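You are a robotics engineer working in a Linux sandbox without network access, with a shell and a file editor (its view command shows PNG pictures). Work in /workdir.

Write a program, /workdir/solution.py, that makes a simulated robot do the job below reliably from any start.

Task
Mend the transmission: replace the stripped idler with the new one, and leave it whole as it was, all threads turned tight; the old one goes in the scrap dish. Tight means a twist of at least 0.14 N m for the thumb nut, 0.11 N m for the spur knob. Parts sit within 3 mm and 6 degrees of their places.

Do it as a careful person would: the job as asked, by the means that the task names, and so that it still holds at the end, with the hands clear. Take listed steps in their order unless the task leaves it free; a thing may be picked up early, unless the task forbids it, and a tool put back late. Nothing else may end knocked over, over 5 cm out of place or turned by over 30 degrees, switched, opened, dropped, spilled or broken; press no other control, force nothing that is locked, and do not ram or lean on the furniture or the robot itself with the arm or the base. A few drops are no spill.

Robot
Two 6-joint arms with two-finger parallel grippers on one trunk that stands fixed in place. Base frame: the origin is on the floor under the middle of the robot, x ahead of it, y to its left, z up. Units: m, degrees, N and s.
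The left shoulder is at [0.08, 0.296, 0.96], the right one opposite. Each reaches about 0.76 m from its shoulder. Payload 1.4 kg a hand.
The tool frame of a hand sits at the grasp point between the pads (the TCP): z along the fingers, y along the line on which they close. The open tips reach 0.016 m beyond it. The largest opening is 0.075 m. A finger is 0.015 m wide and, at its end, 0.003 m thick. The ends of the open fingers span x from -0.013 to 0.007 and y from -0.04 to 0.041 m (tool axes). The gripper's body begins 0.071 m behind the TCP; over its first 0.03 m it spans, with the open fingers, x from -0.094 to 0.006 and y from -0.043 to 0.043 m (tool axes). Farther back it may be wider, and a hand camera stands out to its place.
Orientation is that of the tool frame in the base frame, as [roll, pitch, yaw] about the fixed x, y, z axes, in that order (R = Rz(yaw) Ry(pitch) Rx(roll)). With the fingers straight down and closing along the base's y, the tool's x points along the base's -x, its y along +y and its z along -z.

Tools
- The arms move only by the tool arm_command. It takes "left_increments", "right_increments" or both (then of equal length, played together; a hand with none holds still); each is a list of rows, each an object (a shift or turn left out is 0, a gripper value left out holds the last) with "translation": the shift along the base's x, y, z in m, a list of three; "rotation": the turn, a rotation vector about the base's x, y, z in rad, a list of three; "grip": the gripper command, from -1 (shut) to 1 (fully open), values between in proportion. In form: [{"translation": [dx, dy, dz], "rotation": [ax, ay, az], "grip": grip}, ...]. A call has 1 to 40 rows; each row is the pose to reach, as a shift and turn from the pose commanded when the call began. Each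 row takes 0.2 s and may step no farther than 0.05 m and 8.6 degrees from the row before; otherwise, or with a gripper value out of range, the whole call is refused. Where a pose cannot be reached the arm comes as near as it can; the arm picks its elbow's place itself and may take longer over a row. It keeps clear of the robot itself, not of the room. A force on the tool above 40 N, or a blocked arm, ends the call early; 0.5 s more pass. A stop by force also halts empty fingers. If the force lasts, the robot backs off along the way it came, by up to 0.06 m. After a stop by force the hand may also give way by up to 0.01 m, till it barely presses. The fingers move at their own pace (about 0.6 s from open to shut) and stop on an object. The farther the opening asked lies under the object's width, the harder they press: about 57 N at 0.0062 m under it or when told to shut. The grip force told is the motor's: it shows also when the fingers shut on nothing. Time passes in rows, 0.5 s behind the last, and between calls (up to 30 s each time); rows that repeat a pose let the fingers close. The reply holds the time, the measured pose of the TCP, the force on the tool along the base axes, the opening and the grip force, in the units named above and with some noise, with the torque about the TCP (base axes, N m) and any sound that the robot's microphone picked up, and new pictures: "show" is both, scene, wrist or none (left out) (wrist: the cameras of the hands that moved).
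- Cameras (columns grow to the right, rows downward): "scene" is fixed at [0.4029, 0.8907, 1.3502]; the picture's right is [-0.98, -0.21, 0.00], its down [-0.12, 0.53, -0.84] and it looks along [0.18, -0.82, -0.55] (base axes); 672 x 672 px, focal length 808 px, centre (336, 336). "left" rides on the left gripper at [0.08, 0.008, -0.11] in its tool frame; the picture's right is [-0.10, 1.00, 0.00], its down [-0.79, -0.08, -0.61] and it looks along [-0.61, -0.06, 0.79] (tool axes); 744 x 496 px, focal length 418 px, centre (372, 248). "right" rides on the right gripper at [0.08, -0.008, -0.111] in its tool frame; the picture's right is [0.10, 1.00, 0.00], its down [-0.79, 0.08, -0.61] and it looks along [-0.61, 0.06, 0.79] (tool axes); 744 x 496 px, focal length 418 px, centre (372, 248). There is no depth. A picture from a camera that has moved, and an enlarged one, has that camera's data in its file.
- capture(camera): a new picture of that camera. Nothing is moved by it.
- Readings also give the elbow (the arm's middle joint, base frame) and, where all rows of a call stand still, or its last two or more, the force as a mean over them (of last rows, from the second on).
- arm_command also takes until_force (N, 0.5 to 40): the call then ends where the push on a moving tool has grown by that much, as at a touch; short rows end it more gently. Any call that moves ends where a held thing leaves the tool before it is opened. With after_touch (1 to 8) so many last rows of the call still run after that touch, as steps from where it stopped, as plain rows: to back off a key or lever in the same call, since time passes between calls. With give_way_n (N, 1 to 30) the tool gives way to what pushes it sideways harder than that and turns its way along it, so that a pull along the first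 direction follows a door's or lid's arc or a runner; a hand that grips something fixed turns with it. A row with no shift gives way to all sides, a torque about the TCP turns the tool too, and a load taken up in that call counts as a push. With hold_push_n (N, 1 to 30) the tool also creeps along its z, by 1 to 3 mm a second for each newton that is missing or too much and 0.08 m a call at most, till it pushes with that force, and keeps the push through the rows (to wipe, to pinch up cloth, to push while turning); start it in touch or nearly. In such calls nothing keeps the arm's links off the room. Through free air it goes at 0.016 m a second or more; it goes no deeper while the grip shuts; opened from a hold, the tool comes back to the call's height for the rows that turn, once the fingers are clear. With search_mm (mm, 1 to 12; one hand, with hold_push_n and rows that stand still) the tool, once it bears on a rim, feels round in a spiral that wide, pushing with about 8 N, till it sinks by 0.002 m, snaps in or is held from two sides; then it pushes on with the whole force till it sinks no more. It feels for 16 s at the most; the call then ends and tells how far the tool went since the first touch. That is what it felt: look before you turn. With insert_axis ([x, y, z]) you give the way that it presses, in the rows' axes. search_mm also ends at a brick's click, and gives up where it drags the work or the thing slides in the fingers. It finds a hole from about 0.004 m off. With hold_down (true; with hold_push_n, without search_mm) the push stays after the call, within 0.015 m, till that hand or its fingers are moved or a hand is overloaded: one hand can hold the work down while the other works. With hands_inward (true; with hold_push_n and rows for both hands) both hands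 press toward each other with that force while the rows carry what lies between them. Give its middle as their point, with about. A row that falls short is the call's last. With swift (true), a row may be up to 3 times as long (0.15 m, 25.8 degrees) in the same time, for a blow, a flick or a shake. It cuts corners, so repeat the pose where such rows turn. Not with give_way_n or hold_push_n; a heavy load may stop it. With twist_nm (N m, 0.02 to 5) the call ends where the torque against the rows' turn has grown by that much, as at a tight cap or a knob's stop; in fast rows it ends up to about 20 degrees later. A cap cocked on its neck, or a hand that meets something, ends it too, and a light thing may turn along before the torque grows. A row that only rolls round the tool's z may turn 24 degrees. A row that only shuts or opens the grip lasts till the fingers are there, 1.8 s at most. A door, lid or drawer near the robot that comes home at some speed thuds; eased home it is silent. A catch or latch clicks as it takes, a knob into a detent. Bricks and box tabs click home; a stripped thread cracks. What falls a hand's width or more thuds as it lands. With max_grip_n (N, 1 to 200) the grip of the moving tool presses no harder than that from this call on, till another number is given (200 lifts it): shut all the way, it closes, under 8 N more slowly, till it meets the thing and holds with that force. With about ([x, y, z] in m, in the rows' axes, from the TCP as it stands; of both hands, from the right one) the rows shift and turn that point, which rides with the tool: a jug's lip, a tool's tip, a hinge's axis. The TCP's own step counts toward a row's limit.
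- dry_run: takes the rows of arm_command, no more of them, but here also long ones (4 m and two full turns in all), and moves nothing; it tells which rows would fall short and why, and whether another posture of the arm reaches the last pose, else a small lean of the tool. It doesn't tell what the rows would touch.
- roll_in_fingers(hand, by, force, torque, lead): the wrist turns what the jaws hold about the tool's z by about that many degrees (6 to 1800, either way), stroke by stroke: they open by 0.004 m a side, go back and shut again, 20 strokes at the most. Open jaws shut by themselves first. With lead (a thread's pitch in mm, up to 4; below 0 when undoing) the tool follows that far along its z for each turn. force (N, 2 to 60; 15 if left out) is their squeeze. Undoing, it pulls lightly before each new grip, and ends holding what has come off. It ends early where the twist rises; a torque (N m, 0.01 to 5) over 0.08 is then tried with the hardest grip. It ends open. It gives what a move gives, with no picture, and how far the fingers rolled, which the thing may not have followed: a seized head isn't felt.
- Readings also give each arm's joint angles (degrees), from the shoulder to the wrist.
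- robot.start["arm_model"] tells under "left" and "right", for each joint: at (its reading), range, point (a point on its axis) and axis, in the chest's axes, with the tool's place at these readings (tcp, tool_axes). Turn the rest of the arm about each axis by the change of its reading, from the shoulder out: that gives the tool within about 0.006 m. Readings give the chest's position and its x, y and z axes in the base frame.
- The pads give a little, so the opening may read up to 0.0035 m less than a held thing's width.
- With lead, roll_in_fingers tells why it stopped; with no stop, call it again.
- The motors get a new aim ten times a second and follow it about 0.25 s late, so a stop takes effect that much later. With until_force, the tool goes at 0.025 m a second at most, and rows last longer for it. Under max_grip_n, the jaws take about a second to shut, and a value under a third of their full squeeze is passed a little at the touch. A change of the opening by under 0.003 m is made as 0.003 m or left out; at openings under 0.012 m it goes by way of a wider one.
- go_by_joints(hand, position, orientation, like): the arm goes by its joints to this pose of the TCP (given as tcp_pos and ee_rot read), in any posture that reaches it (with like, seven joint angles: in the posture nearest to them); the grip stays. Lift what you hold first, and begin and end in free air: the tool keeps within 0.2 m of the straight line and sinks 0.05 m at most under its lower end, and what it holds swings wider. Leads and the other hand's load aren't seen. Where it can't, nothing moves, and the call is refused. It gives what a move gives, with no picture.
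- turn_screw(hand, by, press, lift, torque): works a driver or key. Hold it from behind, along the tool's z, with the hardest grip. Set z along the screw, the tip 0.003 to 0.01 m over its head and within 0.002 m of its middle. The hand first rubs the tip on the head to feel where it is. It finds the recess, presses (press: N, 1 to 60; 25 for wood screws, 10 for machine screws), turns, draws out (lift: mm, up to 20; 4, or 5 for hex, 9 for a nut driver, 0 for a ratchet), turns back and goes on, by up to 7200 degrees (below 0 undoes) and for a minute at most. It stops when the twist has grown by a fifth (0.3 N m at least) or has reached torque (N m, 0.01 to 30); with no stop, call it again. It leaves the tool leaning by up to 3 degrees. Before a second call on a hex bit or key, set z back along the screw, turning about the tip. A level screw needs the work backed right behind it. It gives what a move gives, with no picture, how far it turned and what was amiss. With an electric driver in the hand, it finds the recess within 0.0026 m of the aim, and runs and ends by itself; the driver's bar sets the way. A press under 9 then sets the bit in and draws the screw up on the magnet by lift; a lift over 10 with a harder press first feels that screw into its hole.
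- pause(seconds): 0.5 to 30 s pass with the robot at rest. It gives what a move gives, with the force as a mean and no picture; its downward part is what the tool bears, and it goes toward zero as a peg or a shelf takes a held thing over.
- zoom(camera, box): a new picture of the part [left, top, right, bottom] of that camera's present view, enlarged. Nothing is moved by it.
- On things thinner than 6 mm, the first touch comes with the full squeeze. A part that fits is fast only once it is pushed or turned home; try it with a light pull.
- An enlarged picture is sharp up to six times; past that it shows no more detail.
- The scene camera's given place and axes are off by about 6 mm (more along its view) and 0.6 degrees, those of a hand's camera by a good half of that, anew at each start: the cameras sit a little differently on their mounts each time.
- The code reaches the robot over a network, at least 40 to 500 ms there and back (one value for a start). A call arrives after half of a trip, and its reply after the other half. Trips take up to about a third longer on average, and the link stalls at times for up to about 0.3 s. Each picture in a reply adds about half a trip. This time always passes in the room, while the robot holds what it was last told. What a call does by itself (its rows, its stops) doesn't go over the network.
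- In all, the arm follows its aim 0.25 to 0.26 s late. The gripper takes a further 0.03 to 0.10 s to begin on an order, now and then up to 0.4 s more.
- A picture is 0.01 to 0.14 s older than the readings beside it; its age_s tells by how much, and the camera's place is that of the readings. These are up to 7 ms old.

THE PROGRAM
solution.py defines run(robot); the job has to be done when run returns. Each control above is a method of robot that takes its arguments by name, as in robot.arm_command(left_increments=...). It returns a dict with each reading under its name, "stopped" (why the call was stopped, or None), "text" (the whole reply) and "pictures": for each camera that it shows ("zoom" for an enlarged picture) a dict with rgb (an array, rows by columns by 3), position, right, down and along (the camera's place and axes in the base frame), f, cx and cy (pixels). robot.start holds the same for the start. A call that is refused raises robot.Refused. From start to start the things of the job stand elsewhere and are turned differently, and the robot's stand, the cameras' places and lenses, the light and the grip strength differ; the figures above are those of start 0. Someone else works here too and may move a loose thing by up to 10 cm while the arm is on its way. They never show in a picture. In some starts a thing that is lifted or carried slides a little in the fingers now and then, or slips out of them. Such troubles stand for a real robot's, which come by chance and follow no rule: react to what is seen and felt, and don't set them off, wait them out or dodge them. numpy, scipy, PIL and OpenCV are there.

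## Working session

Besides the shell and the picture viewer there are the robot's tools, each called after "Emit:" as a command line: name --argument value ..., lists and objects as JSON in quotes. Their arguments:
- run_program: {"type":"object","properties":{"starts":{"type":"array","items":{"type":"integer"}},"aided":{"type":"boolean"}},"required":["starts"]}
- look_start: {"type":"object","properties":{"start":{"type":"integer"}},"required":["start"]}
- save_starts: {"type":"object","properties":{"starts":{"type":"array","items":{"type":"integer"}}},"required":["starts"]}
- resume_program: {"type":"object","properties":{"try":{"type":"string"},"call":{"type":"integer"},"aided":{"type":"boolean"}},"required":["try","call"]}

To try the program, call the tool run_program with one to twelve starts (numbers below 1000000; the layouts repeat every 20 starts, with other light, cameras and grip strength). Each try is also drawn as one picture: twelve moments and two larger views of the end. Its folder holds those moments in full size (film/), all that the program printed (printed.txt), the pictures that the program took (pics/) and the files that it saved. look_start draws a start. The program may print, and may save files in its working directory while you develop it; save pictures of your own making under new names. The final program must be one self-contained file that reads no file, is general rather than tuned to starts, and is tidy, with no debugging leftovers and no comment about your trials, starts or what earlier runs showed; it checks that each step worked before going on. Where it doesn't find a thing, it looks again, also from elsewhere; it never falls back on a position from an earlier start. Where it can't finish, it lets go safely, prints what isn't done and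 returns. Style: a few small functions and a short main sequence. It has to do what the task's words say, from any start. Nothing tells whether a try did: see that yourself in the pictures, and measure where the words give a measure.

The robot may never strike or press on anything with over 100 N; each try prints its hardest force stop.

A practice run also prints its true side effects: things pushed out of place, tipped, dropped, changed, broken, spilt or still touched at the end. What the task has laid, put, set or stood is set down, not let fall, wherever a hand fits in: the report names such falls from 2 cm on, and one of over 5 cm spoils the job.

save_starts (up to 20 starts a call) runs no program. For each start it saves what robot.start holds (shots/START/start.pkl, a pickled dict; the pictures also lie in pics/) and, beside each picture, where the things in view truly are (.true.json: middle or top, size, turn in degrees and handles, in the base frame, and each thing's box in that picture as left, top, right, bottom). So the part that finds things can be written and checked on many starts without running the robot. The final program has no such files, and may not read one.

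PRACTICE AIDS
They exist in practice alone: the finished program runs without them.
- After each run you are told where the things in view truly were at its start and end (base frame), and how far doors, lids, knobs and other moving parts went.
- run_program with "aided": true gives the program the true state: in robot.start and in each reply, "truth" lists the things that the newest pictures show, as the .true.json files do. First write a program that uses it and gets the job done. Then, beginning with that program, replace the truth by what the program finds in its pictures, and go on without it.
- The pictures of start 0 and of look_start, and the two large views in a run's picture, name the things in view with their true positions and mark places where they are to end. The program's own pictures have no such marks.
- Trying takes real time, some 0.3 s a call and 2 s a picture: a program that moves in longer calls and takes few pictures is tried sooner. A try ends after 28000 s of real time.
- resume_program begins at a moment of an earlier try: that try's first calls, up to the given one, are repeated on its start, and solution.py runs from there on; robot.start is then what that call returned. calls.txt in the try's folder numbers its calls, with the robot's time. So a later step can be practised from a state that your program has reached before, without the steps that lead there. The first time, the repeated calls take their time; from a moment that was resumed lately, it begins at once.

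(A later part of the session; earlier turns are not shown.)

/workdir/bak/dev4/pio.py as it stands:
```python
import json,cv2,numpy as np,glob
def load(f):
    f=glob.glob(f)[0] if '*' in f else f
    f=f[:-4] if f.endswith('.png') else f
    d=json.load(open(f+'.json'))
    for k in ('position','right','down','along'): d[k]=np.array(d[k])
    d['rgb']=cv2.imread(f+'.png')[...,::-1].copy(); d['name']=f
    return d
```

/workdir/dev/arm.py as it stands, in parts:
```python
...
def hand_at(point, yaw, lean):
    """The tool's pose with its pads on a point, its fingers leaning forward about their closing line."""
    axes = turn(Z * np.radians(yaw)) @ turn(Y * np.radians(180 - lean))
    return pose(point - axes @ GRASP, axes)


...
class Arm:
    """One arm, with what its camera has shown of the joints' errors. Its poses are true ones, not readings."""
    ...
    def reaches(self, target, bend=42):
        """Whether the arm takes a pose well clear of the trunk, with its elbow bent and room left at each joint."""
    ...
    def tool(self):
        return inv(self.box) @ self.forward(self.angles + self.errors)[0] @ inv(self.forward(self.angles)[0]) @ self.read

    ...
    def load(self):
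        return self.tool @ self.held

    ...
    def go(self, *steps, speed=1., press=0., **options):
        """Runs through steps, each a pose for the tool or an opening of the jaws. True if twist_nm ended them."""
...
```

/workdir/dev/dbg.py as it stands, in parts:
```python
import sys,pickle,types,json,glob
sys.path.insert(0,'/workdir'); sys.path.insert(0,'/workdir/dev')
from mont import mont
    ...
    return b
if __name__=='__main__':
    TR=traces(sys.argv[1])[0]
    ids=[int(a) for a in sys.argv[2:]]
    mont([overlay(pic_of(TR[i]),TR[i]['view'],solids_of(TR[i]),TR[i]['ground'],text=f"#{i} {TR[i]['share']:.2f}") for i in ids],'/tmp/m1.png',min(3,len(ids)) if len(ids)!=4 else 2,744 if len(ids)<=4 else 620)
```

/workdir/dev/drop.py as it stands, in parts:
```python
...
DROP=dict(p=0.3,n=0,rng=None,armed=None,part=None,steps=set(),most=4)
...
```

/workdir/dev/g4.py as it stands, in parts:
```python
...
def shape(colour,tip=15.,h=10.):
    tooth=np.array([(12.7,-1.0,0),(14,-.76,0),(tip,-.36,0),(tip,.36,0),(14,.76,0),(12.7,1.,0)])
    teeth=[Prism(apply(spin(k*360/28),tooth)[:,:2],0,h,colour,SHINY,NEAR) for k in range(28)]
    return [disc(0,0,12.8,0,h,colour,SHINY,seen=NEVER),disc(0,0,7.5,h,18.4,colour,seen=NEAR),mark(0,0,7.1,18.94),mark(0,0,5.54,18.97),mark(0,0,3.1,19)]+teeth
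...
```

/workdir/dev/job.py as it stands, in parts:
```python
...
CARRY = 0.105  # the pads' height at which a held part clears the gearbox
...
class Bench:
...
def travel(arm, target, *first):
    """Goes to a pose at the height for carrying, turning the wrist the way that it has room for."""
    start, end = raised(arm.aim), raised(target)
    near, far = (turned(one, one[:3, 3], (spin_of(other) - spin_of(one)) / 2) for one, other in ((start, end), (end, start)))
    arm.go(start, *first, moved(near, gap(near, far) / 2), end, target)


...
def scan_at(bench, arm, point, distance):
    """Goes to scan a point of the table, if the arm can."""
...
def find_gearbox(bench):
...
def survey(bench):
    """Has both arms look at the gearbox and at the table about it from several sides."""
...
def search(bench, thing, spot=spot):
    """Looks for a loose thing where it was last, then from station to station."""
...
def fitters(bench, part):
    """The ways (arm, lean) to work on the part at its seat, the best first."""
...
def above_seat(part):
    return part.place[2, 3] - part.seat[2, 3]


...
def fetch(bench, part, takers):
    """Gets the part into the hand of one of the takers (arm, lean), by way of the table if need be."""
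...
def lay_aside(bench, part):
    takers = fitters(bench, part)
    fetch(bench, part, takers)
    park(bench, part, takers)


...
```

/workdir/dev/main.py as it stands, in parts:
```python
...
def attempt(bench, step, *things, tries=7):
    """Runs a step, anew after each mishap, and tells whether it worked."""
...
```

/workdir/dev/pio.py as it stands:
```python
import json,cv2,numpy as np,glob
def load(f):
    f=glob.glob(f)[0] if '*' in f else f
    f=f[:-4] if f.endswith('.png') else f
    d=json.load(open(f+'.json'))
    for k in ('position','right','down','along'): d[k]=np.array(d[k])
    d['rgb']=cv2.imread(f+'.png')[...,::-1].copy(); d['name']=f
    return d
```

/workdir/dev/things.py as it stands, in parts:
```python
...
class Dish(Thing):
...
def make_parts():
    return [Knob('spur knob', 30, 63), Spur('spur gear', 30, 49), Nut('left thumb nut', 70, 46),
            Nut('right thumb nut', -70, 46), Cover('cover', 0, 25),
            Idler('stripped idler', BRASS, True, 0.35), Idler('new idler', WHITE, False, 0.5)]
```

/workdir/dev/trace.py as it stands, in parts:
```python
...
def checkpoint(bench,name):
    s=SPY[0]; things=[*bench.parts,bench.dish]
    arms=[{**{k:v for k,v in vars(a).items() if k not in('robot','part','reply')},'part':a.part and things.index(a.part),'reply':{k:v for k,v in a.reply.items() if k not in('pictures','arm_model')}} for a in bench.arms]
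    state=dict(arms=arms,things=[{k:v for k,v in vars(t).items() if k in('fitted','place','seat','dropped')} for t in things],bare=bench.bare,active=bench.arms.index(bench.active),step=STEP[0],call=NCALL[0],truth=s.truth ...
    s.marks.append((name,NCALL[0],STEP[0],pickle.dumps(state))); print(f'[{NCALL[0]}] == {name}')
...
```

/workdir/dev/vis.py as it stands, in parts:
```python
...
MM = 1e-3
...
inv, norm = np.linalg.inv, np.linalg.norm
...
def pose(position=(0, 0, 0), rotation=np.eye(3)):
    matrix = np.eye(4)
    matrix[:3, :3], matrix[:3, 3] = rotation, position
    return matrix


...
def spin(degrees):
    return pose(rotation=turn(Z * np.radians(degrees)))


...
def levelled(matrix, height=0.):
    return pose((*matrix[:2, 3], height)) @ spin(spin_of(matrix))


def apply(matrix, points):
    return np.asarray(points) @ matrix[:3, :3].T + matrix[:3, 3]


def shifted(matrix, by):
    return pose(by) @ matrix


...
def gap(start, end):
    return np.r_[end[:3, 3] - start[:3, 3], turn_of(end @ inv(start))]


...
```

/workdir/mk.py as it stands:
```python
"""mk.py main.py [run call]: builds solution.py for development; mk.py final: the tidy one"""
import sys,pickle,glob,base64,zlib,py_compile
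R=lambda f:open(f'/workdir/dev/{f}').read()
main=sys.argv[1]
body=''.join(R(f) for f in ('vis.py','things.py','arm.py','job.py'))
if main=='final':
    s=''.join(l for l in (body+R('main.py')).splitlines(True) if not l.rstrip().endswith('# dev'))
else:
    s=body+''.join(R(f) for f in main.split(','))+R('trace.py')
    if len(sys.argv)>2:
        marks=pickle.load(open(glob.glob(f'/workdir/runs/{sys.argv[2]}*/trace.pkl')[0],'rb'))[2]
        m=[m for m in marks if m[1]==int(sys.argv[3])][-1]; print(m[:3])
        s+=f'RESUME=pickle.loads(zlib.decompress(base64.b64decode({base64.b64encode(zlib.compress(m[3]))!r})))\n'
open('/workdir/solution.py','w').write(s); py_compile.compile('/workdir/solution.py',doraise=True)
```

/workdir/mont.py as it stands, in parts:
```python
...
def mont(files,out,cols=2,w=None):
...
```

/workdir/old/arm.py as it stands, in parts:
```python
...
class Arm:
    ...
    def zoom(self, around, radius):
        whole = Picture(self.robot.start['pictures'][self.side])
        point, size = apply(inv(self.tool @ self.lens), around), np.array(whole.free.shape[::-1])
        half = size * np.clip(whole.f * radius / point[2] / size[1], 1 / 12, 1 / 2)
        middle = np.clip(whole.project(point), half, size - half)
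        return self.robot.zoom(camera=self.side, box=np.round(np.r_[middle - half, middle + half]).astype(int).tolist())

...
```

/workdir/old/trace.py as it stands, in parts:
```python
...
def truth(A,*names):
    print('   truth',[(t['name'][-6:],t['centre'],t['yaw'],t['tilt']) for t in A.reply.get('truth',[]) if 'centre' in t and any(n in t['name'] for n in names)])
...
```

```bash
cd /workdir; cat > dev/x12.py <<'E'


# ---- dev: gathers pictures of dropped parts
import random
def shot(arm,box=None):
    r=arm.robot.capture(camera=arm.side) if box is None else arm.robot.zoom(camera=arm.side,box=box)
    s=next(iter(r['pictures'].values())); return dict(png=cv2.imencode('.png',s['rgb'])[1],f=s['f'],cx=s['cx'],cy=s['cy'],box=box)
def state(bench,name):
    checkpoint(bench,name); return SPY[0].marks[-1][3]
def truth_of(bench,part,known):
    s=SPY[0]; key={'new idler':'idler','cover':'transmission cover'}.get(part.name,'thumb nut' if 'nut' in part.name else part.name)
    ts=[dict(t,c=np.array(t['centre'])-s.truth['origin']) for t in s.last if t['name']==key]
    if 'nut' in key:
        o=[p for p in bench.parts if 'nut' in p.name and p is not part][0]
        ts=[t for t in ts if o.place is None or norm(t['c']-apply(o.place,o.middle))>0.012]
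    return ts[0] if ts else known
def gather(bench,part,rng,out):
    arm=fetch(bench,part,fitters(bench,part))
    for _ in range(30):
        p=np.array([rng.uniform(-0.09,0.03),rng.uniform(-0.11,0.11),CARRY]); hand=hand_at(p,rng.uniform(-90,30),np.clip(arm.lean+rng.uniform(-20,20)*(not part.oblong),0,40))
        if arm.reaches(hand): break
    travel(arm,hand); at=arm.load; arm.part=None
    arm.go(part.width+0.006,arm.aim,arm.aim,arm.aim,0.02)
    part.place,part.dropped=levelled(at),True
    arm.robot.capture(camera='scene'); t=truth_of(bench,part,None)
    D=dict(part=part.name,views=[])
    for a in sorted(bench.arms,key=lambda a:a is not bench.active):
        if scan_at(bench,a,part.place[:3,3],0.33):
            t=truth_of(bench,part,t)
            D['views'].append(dict(state=state(bench,'far'),side=a.side,wide=shot(a),tiles=[shot(a,[x,y,x+248,y+165]) for x in (0,248,496) for y in (0,165)])); break
    if t is not None and t['c'][2]>-0.01:
        for a in sorted(bench.arms,key=lambda a:a is not bench.active):
            if scan_at(bench,a,t['c'],0.2):
                t=truth_of(bench,part,t)
                q=apply(inv(a.tool@a.lens),t['c']); m=np.clip(a.f*q[:2]/q[2]+a.size/2,(124,83),a.size-(124,83)).astype(int)
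                D['views'].append(dict(state=state(bench,'near'),side=a.side,wide=shot(a),tiles=[shot(a,[int(m[0]-124),int(m[1]-83),int(m[0]+124),int(m[1]+82)])])); break
    D['truth']=t; out.append(D); pickle.dump(out,open('drops.pkl','wb'))
    print('text: DROP',part.name,t and ((t['c']*1e3).round(),t['tilt']))
    part.dropped=False
    if t is None or t['c'][2]<-0.01: part.place=None; return False
    yaw=t['yaw']+90 if part.oblong else 0
    part.place=pose(t['c']-part.height/2*Z)@spin(yaw)
    if t['tilt']<4 and norm(gap(part.seat,part.place)[:2])<4*MM: part.place=shifted(part.seat,Z*max(above_seat(part),0)); part.fitted=True; return True
    return t['tilt']<4 and part.place[2,3]<3*MM
def run(robot):
    bench=Bench(robot); rng=random.Random(int(bench.left.f*1e4)); out=[]
    knob,spur,ln,rn,cover,old,new=bench.parts
    find_gearbox(bench); survey(bench); search(bench,new); search(bench,bench.dish)
    for part in (new,knob,spur,ln,rn,cover,old):
        try:
            for k in range(2 if part in (spur,old) else 3):
                if not gather(bench,part,rng,out): break
            else:
                lay_aside(bench,part)
        except Exception as e:
            print('MISHAP',repr(e)); attempt(bench,recover,tries=1)
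            if bench.active.part or part.fitted: break
E
python3 mk.py main.py,x12.py
```

```text
(no output)
```

Emit:
run_program --starts '[72,73,74,75,76,77,78,79]' --aided true

```text
start 72: the program ran to its end; ended at 741 s after 340 calls; force stops 0; side effects: none; picture: runs/039_start72/film.png
truly, at the start (base frame, m): idler middle [0.247, 0.083, 0.749], turned -60.0 degrees; transmission cover middle [0.41, 0.202, 0.775], turned -90.0 degrees; spur gear middle [0.41, 0.232, 0.796], turned -90.0 degrees; thumb nut middle [0.41, 0.272, 0.793], turned -90.0 degrees; thumb nut middle [0.41, 0.132, 0.793], turned -90.0 degrees; spur knob middle [0.41, 0.232, 0.81], turned -90.0 degrees; gear scrap top [0.389, -0.059, 0.744], turned -88.0 degrees; scrap dish middle [0.389, -0.059, 0.752], turned -88.0 degrees
truly, at the end (base frame, m): top gear middle [0.41, 0.232, 0.78], turned -89.0 degrees; idler middle [0.345, 0.143, 0.751], turned 13.0 degrees; transmission cover middle [0.41, 0.202, 0.775], turned -90.0 degrees; spur gear middle [0.29, 0.186, 0.747], turned -51.0 degrees; thumb nut middle [0.322, -0.003, 0.747], turned 56.0 degrees; thumb nut middle [0.408, 0.059, 0.747], turned -63.0 degrees; gear scrap top [0.389, -0.059, 0.744], turned -88.0 degrees; scrap dish middle [0.389, -0.059, 0.752], turned -88.0 degrees; leaflet middle [0.734, 0.148, 0.873], turned -91.0 degrees
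[74] text: heard: thud
text: DROP new idler (array([-57., -84.,  11.]), 125)
text: DROP spur knob (array([-155.,  -98.,    7.]), 0)
text: DROP spur knob (array([-391.,  -37., -687.]), 180)
text: DROP spur gear (array([-120.,  -16.,    7.]), 180)
text: DROP left thumb nut (array([ -88., -205.,    7.]), 180)
MISHAP Mishap('the fingers missed the right thumb nut')

start 73: the program ran to its end; ended at 860 s after 522 calls; force stops 0; side effects: spur knob on the floor; picture: runs/039_start73/film.png
truly, at the start (base frame, m): idler middle [0.301, 0.028, 0.749], turned -29.0 degrees; transmission cover middle [0.51, 0.052, 0.775], turned -90.0 degrees; spur gear middle [0.51, 0.082, 0.796], turned -90.0 degrees; thumb nut middle [0.51, 0.122, 0.793], turned -90.0 degrees; thumb nut middle [0.51, -0.018, 0.793], turned -90.0 degrees; spur knob middle [0.51, 0.082, 0.81], turned -90.0 degrees; gear scrap top [0.392, -0.148, 0.744], turned -89.0 degrees; scrap dish middle [0.392, -0.148, 0.752], turned -89.0 degrees; leaflet middle [0.709, 0.022, 0.873], turned -78.0 degrees
truly, at the end (base frame, m): top gear middle [0.51, 0.082, 0.78], turned -90.0 degrees; output gear middle [0.51, 0.023, 0.771], turned -90.0 degrees; transmission cover middle [0.43, -0.008, 0.761], turned -44.0 degrees; spur gear middle [0.435, 0.06, 0.747], turned 113.0 degrees; thumb nut middle [0.444, 0.1, 0.75], turned -111.0 degrees; stripped idler middle [0.452, 0.027, 0.753], turned 5.0 degrees; gear scrap top [0.389, -0.15, 0.744], turned -88.0 degrees; scrap dish middle [0.389, -0.15, 0.752], turned -88.0 degrees; leaflet middle [0.709, 0.022, 0.873], turned -78.0 degrees
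[44] text: heard: thud
text: DROP new idler (array([-41., -80.,  22.]), 90)
text: DROP spur knob (array([ -60., -148.,    7.]), 0)
[187] text: heard: thud, thud
text: DROP spur knob (array([ 321.,   68., -728.]), 90)
text: DROP spur gear (array([-126.,   45.,    7.]), 0)
text: DROP spur gear (array([-77.,  -2.,   7.]), 180)
[329] text: heard: thud
text: DROP left thumb nut (array([-346., -124., -687.]), 180)
text: DROP right thumb nut (array([-346., -124., -687.]), 180)
text: DROP cover (array([ 1.,  0., 35.]), 0)
MISHAP Mishap('the fingers missed the cover')
text: DROP stripped idler (array([-58., -25.,  13.]), 90)

start 74: the program ran to its end; ended at 756 s after 437 calls; force stops 0; side effects: cover nut on the floor; worn idler was dropped, not set down; picture: runs/039_start74/film.png
truly, at the start (base frame, m): idler middle [0.485, -0.082, 0.749], turned -120.0 degrees; transmission cover middle [0.51, 0.202, 0.775], turned -90.0 degrees; spur gear middle [0.51, 0.232, 0.796], turned -90.0 degrees; thumb nut middle [0.51, 0.272, 0.793], turned -90.0 degrees; thumb nut middle [0.51, 0.132, 0.793], turned -90.0 degrees; spur knob middle [0.51, 0.232, 0.81], turned -90.0 degrees; gear scrap top [0.647, -0.078, 0.744], turned -55.0 degrees; leaflet middle [0.697, 0.335, 0.873], turned -79.0 degrees
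truly, at the end (base frame, m): top gear middle [0.51, 0.232, 0.78], turned -90.0 degrees; output gear middle [0.51, 0.173, 0.771], turned -90.0 degrees; transmission cover middle [0.426, 0.108, 0.755], turned -47.0 degrees; spur gear middle [0.451, 0.154, 0.752], turned 33.0 degrees; thumb nut middle [0.439, 0.224, 0.747], turned -110.0 degrees; stripped idler middle [0.469, 0.16, 0.768], turned -14.0 degrees; gear scrap top [0.647, -0.078, 0.744], turned -55.0 degrees; leaflet middle [0.697, 0.335, 0.873], turned -79.0 degrees; scrap dish middle [0.647, -0.078, 0.752], turned -55.0 degrees
text: DROP new idler (array([-70., -69.,   9.]), 0)
text: DROP new idler (array([-79., -86.,   9.]), 0)
text: DROP new idler (array([-174.,  174.,    9.]), 180)
[170] text: heard: thud, thud, thud
text: DROP spur knob (array([-348.,  -77., -682.]), 90)
text: DROP spur gear (array([-155.,  -39.,    7.]), 0)
text: DROP spur gear (array([-58., -61.,  12.]), 14)
[295] text: heard: thud, thud
text: DROP left thumb nut (array([-1656.,  1301.,  -730.]), 90)
text: DROP right thumb nut (array([-71.,  22.,   7.]), 180)
text: DROP cover (array([-84., -94.,  15.]), 9)
text: DROP stripped idler (array([-41., -42.,  28.]), 29)

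start 75: the program ran to its end; ended at 974 s after 469 calls; force stops 0; side effects: none; picture: runs/039_start75/film.png
truly, at the start (base frame, m): idler middle [0.319, 0.121, 0.749], turned 6.0 degrees; transmission cover middle [0.41, 0.252, 0.775], turned -90.0 degrees; spur gear middle [0.41, 0.282, 0.796], turned -90.0 degrees; thumb nut middle [0.41, 0.322, 0.793], turned -90.0 degrees; thumb nut middle [0.41, 0.182, 0.793], turned -90.0 degrees; spur knob middle [0.41, 0.282, 0.81], turned -90.0 degrees; gear scrap top [0.341, -0.007, 0.744], turned -100.0 degrees; scrap dish middle [0.341, -0.007, 0.752], turned -100.0 degrees; leaflet middle [0.669, 0.292, 0.873], turned -109.0 degrees
truly, at the end (base frame, m): top gear middle [0.41, 0.282, 0.78], turned -89.0 degrees; output gear middle [0.41, 0.223, 0.771], turned -90.0 degrees; transmission cover middle [0.314, 0.282, 0.762], turned -50.0 degrees; thumb nut middle [0.246, 0.23, 0.75], turned -113.0 degrees; thumb nut middle [0.312, 0.417, 0.747], turned 49.0 degrees; spur knob middle [0.301, 0.354, 0.747], turned 106.0 degrees; stripped idler middle [0.367, 0.393, 0.749], turned -52.0 degrees; gear scrap top [0.341, -0.007, 0.744], turned -100.0 degrees; leaflet middle [0.669, 0.292, 0.873], turned -109.0 degrees; scrap dish middle [0.341, -0.007, 0.752], turned -100.0 degrees
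text: DROP new idler (array([ -63., -112.,    9.]), 0)
text: DROP new idler (array([-63., -84.,  11.]), 126)
text: DROP spur knob (array([-109.,   85.,    7.]), 180)
text: DROP spur gear (array([-118.,   41.,    7.]), 0)
text: DROP spur gear (array([-64., -17.,  15.]), 21)
text: DROP left thumb nut (array([-164.,  -22.,   10.]), 90)
text: DROP right thumb nut (array([-42.,   9., 100.]), 14)
text: DROP cover (array([-96.,  30.,  22.]), 172)
text: DROP stripped idler (array([-94., -95.,   9.]), 0)
text: DROP stripped idler (array([-60., -73.,   9.]), 0)
[431] MISHAP? not made out in hand stripped idler

start 76: the program ran to its end; ended at 944 s after 409 calls; force stops 0; side effects: cover nut on the floor; worn idler was dropped, not set down; picture: runs/039_start76/film.png
truly, at the start (base frame, m): idler middle [0.637, 0.087, 0.749], turned -51.0 degrees; transmission cover middle [0.51, 0.202, 0.775], turned -90.0 degrees; spur gear middle [0.51, 0.232, 0.796], turned -90.0 degrees; thumb nut middle [0.51, 0.272, 0.793], turned -90.0 degrees; thumb nut middle [0.51, 0.132, 0.793], turned -90.0 degrees; spur knob middle [0.51, 0.232, 0.81], turned -90.0 degrees; gear scrap top [0.422, -0.015, 0.744], turned -148.0 degrees; scrap dish middle [0.422, -0.015, 0.752], turned -148.0 degrees
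truly, at the end (base frame, m): top gear middle [0.51, 0.232, 0.78], turned -90.0 degrees; output gear middle [0.51, 0.173, 0.771], turned -90.0 degrees; idler middle [0.38, 0.096, 0.751], turned -55.0 degrees; transmission cover middle [0.4, 0.175, 0.758], turned -63.0 degrees; spur gear middle [0.437, 0.172, 0.749], turned 92.0 degrees; thumb nut middle [0.359, 0.169, 0.747], turned 121.0 degrees; spur knob middle [0.483, 0.27, 0.755], turned 147.0 degrees; stripped idler middle [0.435, 0.064, 0.751], turned 130.0 degrees; gear scrap top [0.422, -0.015, 0.744], turned -148.0 degrees; scrap dish middle [0.422, -0.015, 0.752], turned -148.0 degrees
text: DROP new idler (array([-66., -68.,   9.]), 0)
text: DROP new idler (array([-80., -81.,  11.]), 126)
text: DROP spur knob (array([-27.,  68.,  15.]), 180)
text: DROP spur gear (array([-136.,  -23.,    7.]), 0)
text: DROP spur gear (array([-70., -25.,   7.]), 180)
[260] text: heard: thud
text: DROP left thumb nut (array([-151.,  -33.,    7.]), 180)
[357] text: heard: thud
text: DROP right thumb nut (array([ -54.,  258., -730.]), 90)
text: DROP cover (array([-110.,  -27.,   18.]), 163)
text: DROP stripped idler (array([ -75., -138.,   11.]), 125)

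start 77: the program ran to its end; ended at 769 s after 431 calls; force stops 0; side effects: cover nut on the floor; picture: runs/039_start77/film.png
truly, at the start (base frame, m): idler middle [0.475, -0.024, 0.749], turned 135.0 degrees; transmission cover middle [0.41, 0.152, 0.775], turned -90.0 degrees; spur gear middle [0.41, 0.182, 0.796], turned -90.0 degrees; thumb nut middle [0.41, 0.222, 0.793], turned -90.0 degrees; thumb nut middle [0.41, 0.082, 0.793], turned -90.0 degrees; spur knob middle [0.41, 0.182, 0.81], turned -90.0 degrees; gear scrap top [0.33, -0.097, 0.744], turned -86.0 degrees; scrap dish middle [0.33, -0.097, 0.752], turned -86.0 degrees; leaflet middle [0.705, 0.117, 0.873], turned -101.0 degrees
truly, at the end (base frame, m): 
text: DROP new idler (array([-61., -84.,   9.]), 0)
text: DROP new idler (array([-78., -84.,   9.]), 0)
text: DROP new idler (array([-130.,  148.,    9.]), 0)
text: DROP spur knob (array([-103.,   69.,   12.]), 138)
text: DROP spur gear (array([-71., -25.,   7.]), 180)
[276] text: heard: thud
text: DROP left thumb nut (array([-155.,  -42.,    7.]), 180)
[351] text: heard: thud, thud
text: DROP right thumb nut (array([-1342.,  1421.,  -730.]), 90)
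text: DROP cover (array([-54.,  41.,  34.]), 32)
text: DROP stripped idler (array([-99., -85.,   9.]), 0)
text: DROP stripped idler (array([-12., -35.,  96.]), 4)

start 78: the program ran to its end; ended at 757 s after 427 calls; force stops 1, the hardest at 40 N; side effects: cover nut on the floor; picture: runs/039_start78/film.png
truly, at the start (base frame, m): idler middle [0.467, -0.032, 0.749], turned -162.0 degrees; transmission cover middle [0.46, 0.202, 0.775], turned -90.0 degrees; spur gear middle [0.46, 0.232, 0.796], turned -90.0 degrees; thumb nut middle [0.46, 0.272, 0.793], turned -90.0 degrees; thumb nut middle [0.46, 0.132, 0.793], turned -90.0 degrees; spur knob middle [0.46, 0.232, 0.81], turned -90.0 degrees; gear scrap top [0.306, 0.076, 0.744], turned 54.0 degrees; scrap dish middle [0.306, 0.076, 0.752], turned 54.0 degrees
truly, at the end (base frame, m): top gear middle [0.46, 0.232, 0.78], turned -90.0 degrees; output gear middle [0.46, 0.173, 0.771], turned -90.0 degrees; idler middle [0.401, 0.094, 0.751], turned -2.0 degrees; transmission cover middle [0.397, 0.258, 0.771], turned -60.0 degrees; spur gear middle [0.349, 0.278, 0.747], turned -15.0 degrees; thumb nut middle [0.375, 0.151, 0.747], turned 115.0 degrees; spur knob middle [0.421, 0.269, 0.755], turned 103.0 degrees; stripped idler middle [0.33, 0.167, 0.749], turned -3.0 degrees; gear scrap top [0.308, 0.085, 0.744], turned 52.0 degrees; scrap dish middle [0.308, 0.085, 0.752], turned 52.0 degrees; leaflet middle [0.751, 0.159, 0.873], turned -103.0 degrees
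text: DROP new idler (array([-67., -68.,   9.]), 0)
text: DROP new idler (array([ -71., -108.,   11.]), 126)
text: DROP spur knob (array([-39.,  64.,  15.]), 180)
text: DROP spur gear (array([-109.,   76.,    7.]), 180)
text: DROP left thumb nut (array([-84., -52.,   7.]), 180)
text: DROP right thumb nut (array([-91., -75.,   7.]), 0)
[352] text: heard: thud, thud
text: DROP right thumb nut (array([-493.,  663., -730.]), 90)
text: DROP cover (array([-60.,  53.,  33.]), 9)
text: DROP stripped idler (array([-142.,  -52.,    9.]), 0)
MISHAP Mishap('the right arm stopped in row 3 (right hand): the force on the tool passed its limit a

start 79: the program ran to its end; ended at 802 s after 437 calls; force stops 0; side effects: none; picture: runs/039_start79/film.png
truly, at the start (base frame, m): idler middle [0.495, 0.158, 0.749], turned -149.0 degrees; transmission cover middle [0.36, 0.152, 0.775], turned -90.0 degrees; spur gear middle [0.36, 0.182, 0.796], turned -90.0 degrees; thumb nut middle [0.36, 0.222, 0.793], turned -90.0 degrees; thumb nut middle [0.36, 0.082, 0.793], turned -90.0 degrees; spur knob middle [0.36, 0.182, 0.81], turned -90.0 degrees; gear scrap top [0.337, -0.056, 0.744], turned 111.0 degrees; scrap dish middle [0.337, -0.056, 0.752], turned 111.0 degrees; leaflet middle [0.642, 0.23, 0.873], turned -94.0 degrees
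truly, at the end (base frame, m): top gear middle [0.36, 0.182, 0.78], turned -91.0 degrees; output gear middle [0.36, 0.123, 0.771], turned -90.0 degrees; idler middle [0.216, 0.21, 0.749], turned 159.0 degrees; transmission cover middle [0.272, 0.178, 0.761], turned -72.0 degrees; spur gear middle [0.267, 0.14, 0.75], turned -97.0 degrees; thumb nut middle [0.207, 0.11, 0.747], turned 148.0 degrees; thumb nut middle [0.245, 0.192, 0.747], turned 104.0 degrees; spur knob middle [0.286, 0.244, 0.747], turned 51.0 degrees; stripped idler middle [0.319, 0.105, 0.767], turned -28.0 degrees; gear scrap top [0.339, -0.059, 0.744], turned 111.0 degrees; scrap dish middle [0.339, -0.059, 0.752], turned 111.0 degrees; leaflet middle [0.642, 0.23, 0.873], turned -94.0 degrees
text: DROP new idler (array([-128., -117.,    9.]), 0)
text: DROP new idler (array([ -52., -138.,    9.]), 0)
text: DROP new idler (array([-119.,   29.,    9.]), 0)
text: DROP spur knob (array([-83.,  79.,   7.]), 180)
text: DROP spur gear (array([-86., -10.,   7.]), 180)
text: DROP left thumb nut (array([-153.,  -42.,    7.]), 180)
text: DROP right thumb nut (array([-112.,   42.,    7.]), 180)
text: DROP cover (array([-88.,  27.,  21.]), 159)
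text: DROP stripped idler (array([-41., -47.,  27.]), 35)
```

```bash
cd /workdir; cat > dev/h14.py <<'E'
import sys; sys.path.insert(0,'/workdir/dev')
from dbg import *
import dbg,time
def quiet(*a,**k): pass
dbg.say=quiet
class Fake:
    def __init__(s,v):
        s.w=v['wide']; s.wide=cv2.imdecode(s.w['png'],1); s.big=cv2.resize(s.wide,None,fx=3,fy=3,interpolation=cv2.INTER_CUBIC)
        for t in v['tiles']:
            im=cv2.imdecode(t['png'],1); k=t['f']/s.w['f']
            M=np.array([[3/k,0,3*s.w['cx']-3/k*t['cx']+1.5/k-.5],[0,3/k,3*s.w['cy']-3/k*t['cy']+1.5/k-.5]])
            cv2.warpAffine(im,M,s.big.shape[1::-1],s.big,cv2.INTER_LINEAR,cv2.BORDER_TRANSPARENT)
    def shot(s,rgb,f,cx,cy): return dict(pictures=dict(a=dict(rgb=rgb,f=f,cx=cx,cy=cy,right=X,down=Y,along=Z,position=0*Z)))
    def capture(s,camera): return s.shot(s.wide,s.w['f'],s.w['cx'],s.w['cy'])
    def zoom(s,camera,box):
        k=744/(box[2]-box[0]); c=s.big[3*box[1]:3*box[3],3*box[0]:3*box[2]]
        return s.shot(cv2.resize(c,None,fx=k/3,fy=k/3,interpolation=cv2.INTER_AREA if k<3 else cv2.INTER_CUBIC),s.w['f']*k,(s.w['cx']-box[0])*k,(s.w['cy']-box[1])*k)
def bench_from(v):
    R=pickle.loads(v['state']); b=Bench.__new__(Bench); b.parts,b.dish=make_parts(),Dish('scrap dish'); things=[*b.parts,b.dish]
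    for t,d in zip(things,R['things']): vars(t).update(d)
    b.arms=[]
    for d in R['arms']:
        a=Arm.__new__(Arm); vars(a).update(d); a.part=None; a.robot=Fake(v); b.arms.append(a)
    b.left,b.right=b.arms; b.bare=R['bare']; b.active=b.arms[R['active']]
    return b
DROPS=[(f.split('/')[-2][-2:]+f'.{i}',D) for f in sorted(glob.glob('/workdir/runs/039*/drops.pkl')) for i,D in enumerate(pickle.load(open(f,'rb'))) if D['views']]
if __name__=='__main__':
    ims=[]
    for n,D in DROPS:
        if len(D['views'])<2 or D['truth']['c'][2]>0.08: continue
        t=D['views'][1]['tiles'][0]; im=cv2.imdecode(t['png'],1)[...,::-1]
        im=im.copy() if D['part']=='cover' else im[98:398,222:522].copy()
        im=cv2.resize(im,(200,200),interpolation=cv2.INTER_AREA); cv2.putText(im,f"{n} {D['truth']['tilt']}",(3,16),0,.55,(0,0,255),2); ims.append(im)
    print(len(DROPS),len(ims)); mont(ims,'/tmp/m1.png',9,200)
E
python3 dev/h14.py
```

```text
71 1
```

View /tmp/m1.png

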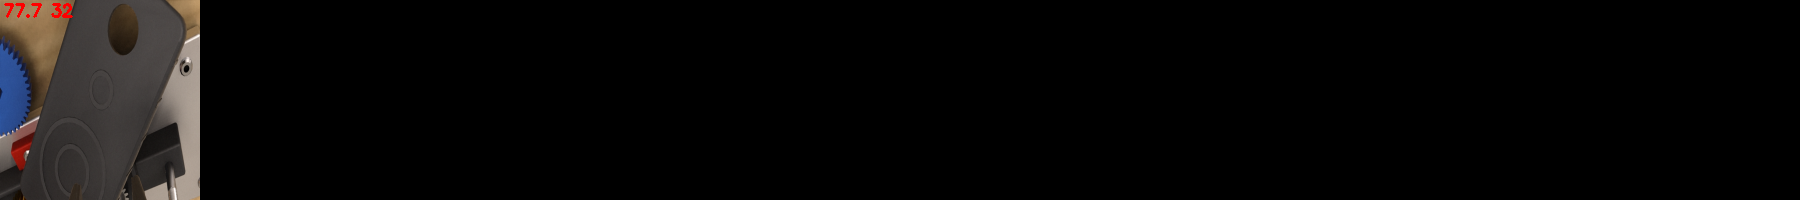

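```bash
cd /workdir; cat > /tmp/v.py <<'E'
import sys; sys.path.insert(0,'/workdir/dev')
from h14 import *
ims=[]
for n,D in DROPS:
    t=D['truth']
    if t is None or not -0.01<t['c'][2]<0.08: continue
    b=bench_from(D['views'][0]); a=b.active; part=[p for p in b.parts if p.name==D['part']][0]
    q=apply(inv(a.tool@a.lens),t['c']); m=3*(a.f*q[:2]/q[2]+a.size/2); h=int(3*a.f*part.radius*(1.2 if part.oblong else 2.2)/q[2])
    im=cv2.getRectSubPix(a.robot.big,(2*h,2*h),tuple(m))[...,::-1]
    im=cv2.resize(im,(180,180),interpolation=cv2.INTER_AREA); cv2.putText(im,f"{n} {t['tilt']}",(3,16),0,.55,(0,0,255),2); ims.append(im)
print(len(ims)); mont(ims,'/tmp/m1.png',11,180)
E
python3 /tmp/v.py
```

```text
60
```

View /tmp/m1.png

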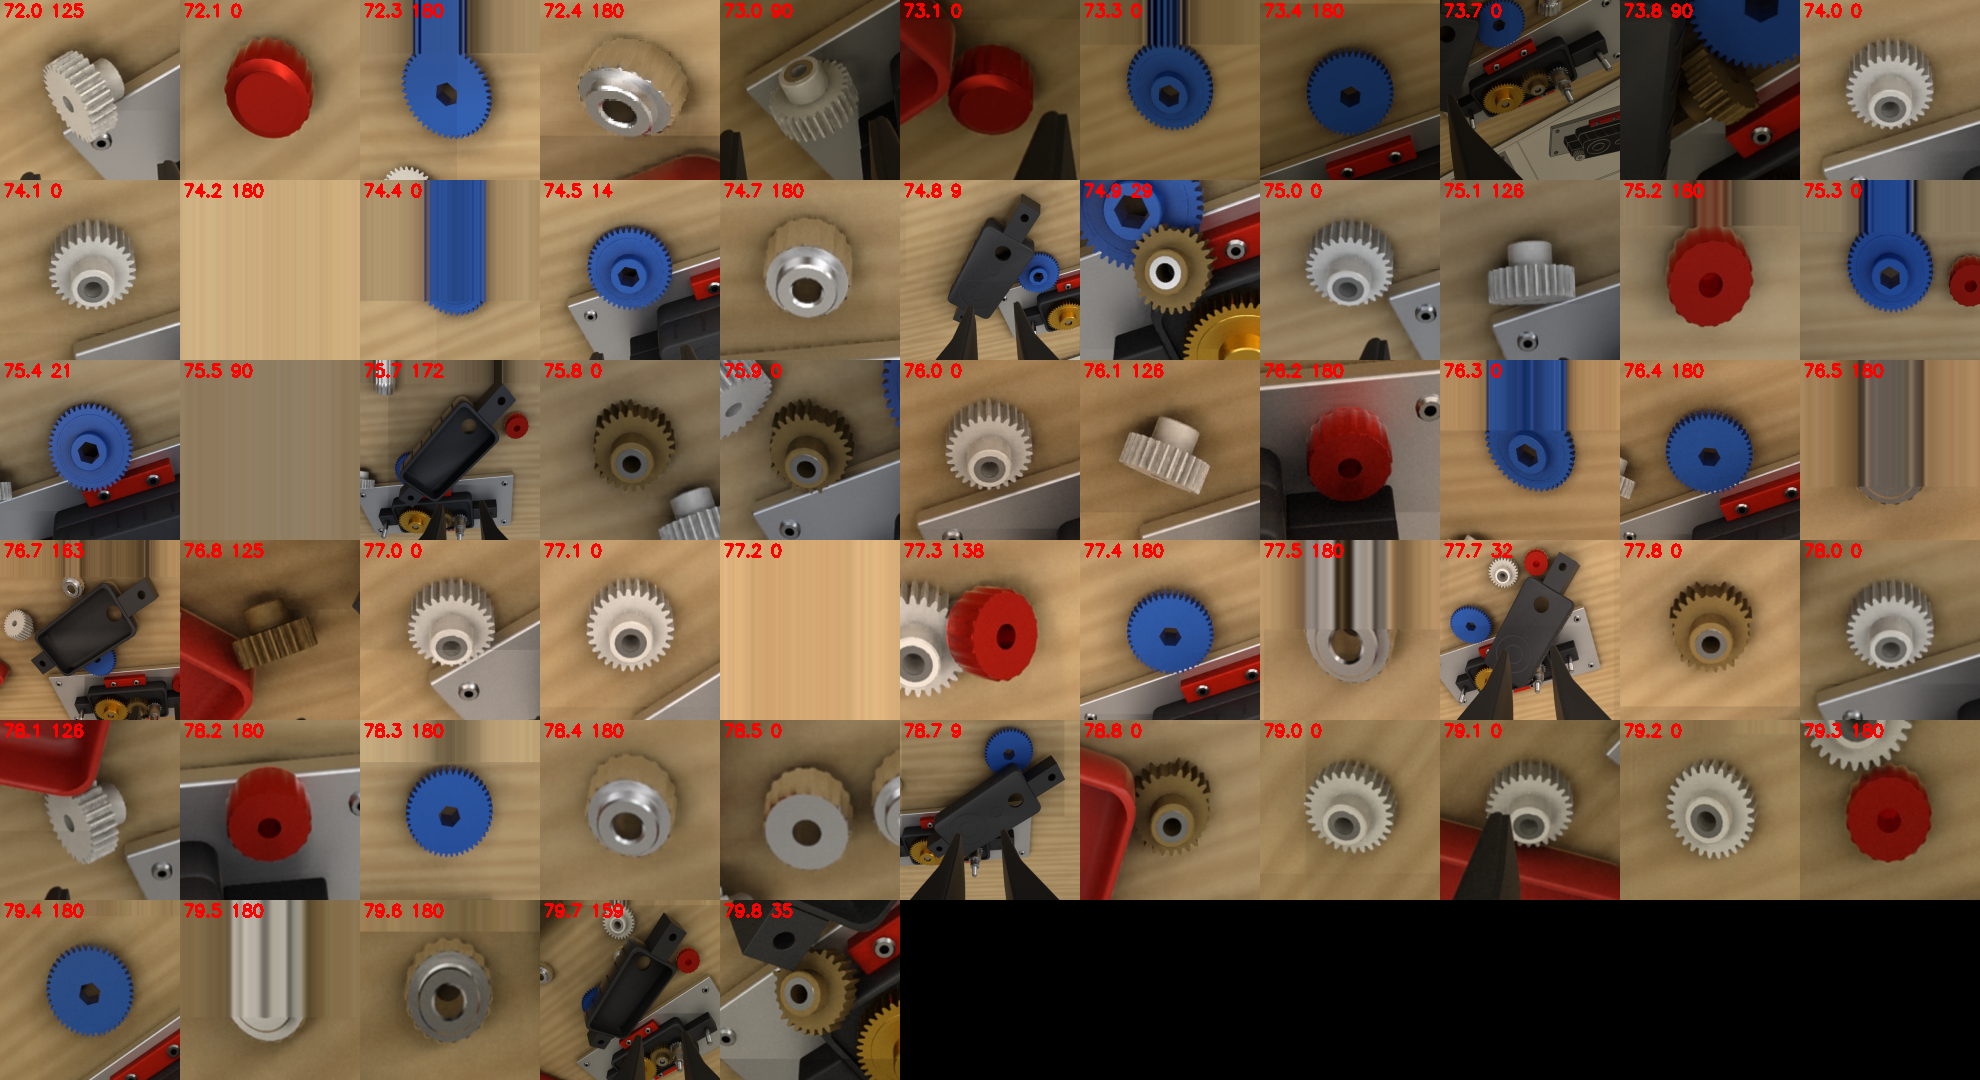

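```bash
cd /workdir; cat runs/030_start109/printed.txt | head -8 | cut -c1-250; grep -rlE "left the|slipped|leaves|no longer hold" runs/0[0-3]*/log.txt runs/0[0-3]*/printed.txt runs/0[0-3]*/calls.txt 2>/dev/null | tr '\n' ' '
```

```text
Trouble: the left arm stopped in row 3 (left hand): the force on the tool passed its limit at 40 N (the readings are from after the stop); the commanded pose is now the measured one
Trouble: the left arm stopped in row 9 (left hand): the held thing left the tool; the commanded pose is now the measured one
Trouble: the cover was not found
Trouble: the cover was not found
Trouble: the cover was not found
Trouble: the cover was not found
Not done: take off the cover, scrap the stripped idler, fit the new idler, fit the cover, fit the left thumb nut, fit the right thumb nut, fit the spur gear, fit the spur knob
runs/022_start19/log.txt runs/022_start7/log.txt runs/028_start41/log.txt runs/028_start52/log.txt runs/019_start2/printed.txt runs/022_start19/printed.txt runs/022_start7/printed.txt runs/028_start41/printed.txt runs/028_start52/printed.txt runs/030_start109/printed.txt 
```

```bash
cd /workdir; for f in runs/022_start19 runs/022_start7 runs/028_start41 runs/028_start52; do echo "== $f"; grep -E -m1 -B3 -A5 "STOPPED.*(left the|slipped)" $f/log.txt | cut -c1-420; done; grep -E "left the|slipped" runs/019_start2/printed.txt | cut -c1-200; ls -d runs/0[12][0-9]_start* runs/030* | wc -l
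```

```text
== runs/022_start19
[25] take hold spur knob 20 [-90, -75, -60, -45, -30, -15, 0, 15, 30, 45]
[27] #13 n28 f418 share 0.87 d [-1.4 -1.5  0.8] [-0.1 -0.  -0.1]
[40] grip spur knob | l t49 pads [-1.8 29.8 69.6] lag [ 52.8 127.8  -0. ] -12.7 F [ 0.6 -0.3  2. ] Tz -0.05 w 22.9 sq 49.9
[41] STOPPED stopped in row 7 (left hand): the held thing left the tool; the commanded pose is now the measured one
[41] MISHAP the left arm was stopped: stopped in row 7 (left hand): the held thing left the tool; the commanded pose is now the measured one | l t51 pads [ 54.9 152.5  68.8] lag [0. 0. 0.] 0.0 F [0.2 0.4 0.6] Tz 0.01 w 0.0 sq 38.5
   truth idler [135.   6.   9.] -149.0 0; transmission cover [ 0.  0. 35.] -90.0 0; spur gear [ 0. 30. 56.] -90.0 0; thumb nut [ 0. 70. 54.] -69.0 0; thumb nut [  0. -70.  53.] -90.0 0; spur knob [ 0. 30. 70.] -90.0 0; leaflet [282.  78. 133.] -94.0 0; scrap dish [ -23. -208.   12.] 111.0 0;
[45] take hold spur knob 20 [-90, -75, -60, -45, -30, -15, 0, 15, 30, 45]
[47] #14 n28 f418 share 0.83 d [-0.9 -1.   0.1] [-0.1 -0.   0. ]
[54] grip spur knob | l t64 pads [-0.8 29.8 71.2] lag [-1.8  2.3  1.1] -0.1 F [ 0.8 -0.1  0. ] Tz 0.03 w 22.9 sq 50.1
== runs/022_start7
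[44] grip spur knob | l t55 pads [-1.1 29.9 69.9] lag [ 50.7 115.3  -2. ] -12.7 F [0.8 0.2 0. ] Tz 0.02 w 22.8 sq 53.9
[46] pull 1.0 | l t61 pads [ 0.5 38.7 76.7] lag [ 1.9 13.5 -7.8] -19.5 F [ -9.6 -24.8  -8.8] Tz -0.18 w 23.2 sq 53.7
[51] grip spur knob | l t69 pads [-0.9 40.8 71.5] lag [ 45.9 115.2  -0.9] -12.7 F [0.6 0.6 1.2] Tz -0.03 w 21.7 sq 53.7
[52] STOPPED stopped in row 4 (left hand): the held thing left the tool; the commanded pose is now the measured one
[52] MISHAP the left arm was stopped: stopped in row 4 (left hand): the held thing left the tool; the commanded pose is now the measured one | l t71 pads [ 51.4 141.2  72.4] lag [0. 0. 0.] 0.0 F [ 0.1  0.4 -0.6] Tz -0.02 w 0.0 sq 41.3
   truth idler [ -36. -155.    9.] 34.0 0; transmission cover [ 0.  0. 35.] -90.0 0; spur gear [ 0. 30. 56.] -90.0 0; thumb nut [ 0. 70. 53.] -86.0 0; thumb nut [  0. -70.  53.] -90.0 0; spur knob [ 0. 30. 71.] 10.0 0; leaflet [279.  18. 133.] -87.0 0; scrap dish [ 102. -197.   12.] -99.0 0;
[56] take hold spur knob 20 [-90, -75, -60, -45, -30, -15, 0, 15, 30, 45]
[58] #17 n28 f418 share 0.78 d [-0.9 -2.   0.2] [-0.1 -0.  -0.1]
[65] grip spur knob | l t84 pads [-0.6 30.7 70.3] lag [0.1 1.3 1. ] -0.2 F [-2.6  0.7  1.1] Tz 0.00 w 22.4 sq 53.9
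== runs/028_start41
[309] #32 n2 f434 share 0.78 d [ 0.1 -0.6  0.4] [ 0.3  0.  -0. ]
[309] height cover 0.9 [ 0.1 -0.5  0.4]
[313] grip cover | l t659 pads [-0.1 -0.6 39.1] lag [-0.5 -1.2  3.7] 0.1 F [-1.4  1.2 -0.1] Tz 0.05 w 54.5 sq 52.1
[314] STOPPED stopped in row 7 (left hand): the held thing left the tool; the commanded pose is now the measured one
[314] MISHAP the left arm stopped in row 7 (left hand): the held thing left the tool; the commanded pose is now the measured one | l t661 pads [-2.7  1.9 68.8] lag [0. 0. 0.] -0.0 F [ 0.5  0.4 -0.4] Tz 0.02 w 0.0 sq 41.1
   truth top gear [ 0. 30. 40.] -93.0 0; idler [-124.  -62.    9.] -134.0 0; transmission cover [ 0.  0. 35.] -90.0 0; spur gear [-105.  110.    7.] -45.0 0; thumb nut [-151.   34.    7.] -61.0 0; thumb nut [-103.  -10.    7.] -33.0 0; spur knob [-104.   48.    7.] -15.0 0; leaflet [302.  13. 133.] -74.0 0; scrap dish [  32. -309.   12.] -76.0 0;
[321] #33 n18 f418 share 0.71 d [-0.7 -0.5  0.2] [ 0.1  0.1 -0.1]
[323] #34 n18 f418 share 0.67 d [ 0.   1.7 -0.3] [-0.   0.2  0.2]
[325] #35 n18 f418 share 0.83 d [-2.4 -1.3 -0.9] [-0.  -0.  -0.2]
== runs/028_start52
[77] grip spur knob | l t203 pads [ 0.4 29.5 77.9] lag [ 0.4 -0.5  1.3] -0.0 F [-0.5 -0.6  0.2] Tz 0.01 w 22.2 sq 49.0
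[79] pull 1.4 | l t208 pads [ 0.5 33.2 79.4] lag [  0.4   3.1 -11.3] -0.1 F [ 3.1 -0.2 -7. ] Tz -0.04 w 22.2 sq 47.5
[81] grip spur knob | l t215 pads [ 0.4 29.6 77.3] lag [ 0.4 -0.4  0.3] -0.0 F [-1.8  0.   0.8] Tz 0.02 w 22.7 sq 48.7
[82] STOPPED stopped in row 12 (left hand): the held thing left the tool; the commanded pose is now the measured one
[82] MISHAP the left arm stopped in row 12 (left hand): the held thing left the tool; the commanded pose is now the measured one | l t218 pads [24.5 30.7 83.7] lag [0. 0. 0.] 0.0 F [ 0.2  0.4 -0.8] Tz 0.01 w 0.0 sq 42.9
   truth idler [-163. -119.    9.] -60.0 0; transmission cover [ 0.  0. 35.] -90.0 0; spur gear [ 0. 30. 56.] -90.0 0; thumb nut [ 0. 70. 53.] -90.0 0; thumb nut [  0. -70.  53.] -90.0 0; spur knob [ 0. 30. 76.] -94.0 0; scrap dish [ -21. -261.   12.] -88.0 0; leaflet [325. -54. 133.] -91.0 0;
[87] take hold spur knob 20 [-90, -75, -60, -45, -30, -15, 0, 15, 30, 45]
[89] #17 n28 f418 share 0.81 d [0.8 0.2 0.6] [-0.1 -0.2  0.1]
   truth spur knob [ 0. 30. 76.] -94.0 0;
[876] STOPPED stopped in row 3 (left hand): the held thing left the tool; the commanded pose is now the measured one
[876] text: stopped in row 3 (left hand): the held thing left the tool; the commanded pose is now the measured one
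<run_path>.Mishap: the left arm was stopped: stopped in row 3 (left hand): the held thing left the tool; the commanded pose is now the measured one
79
```

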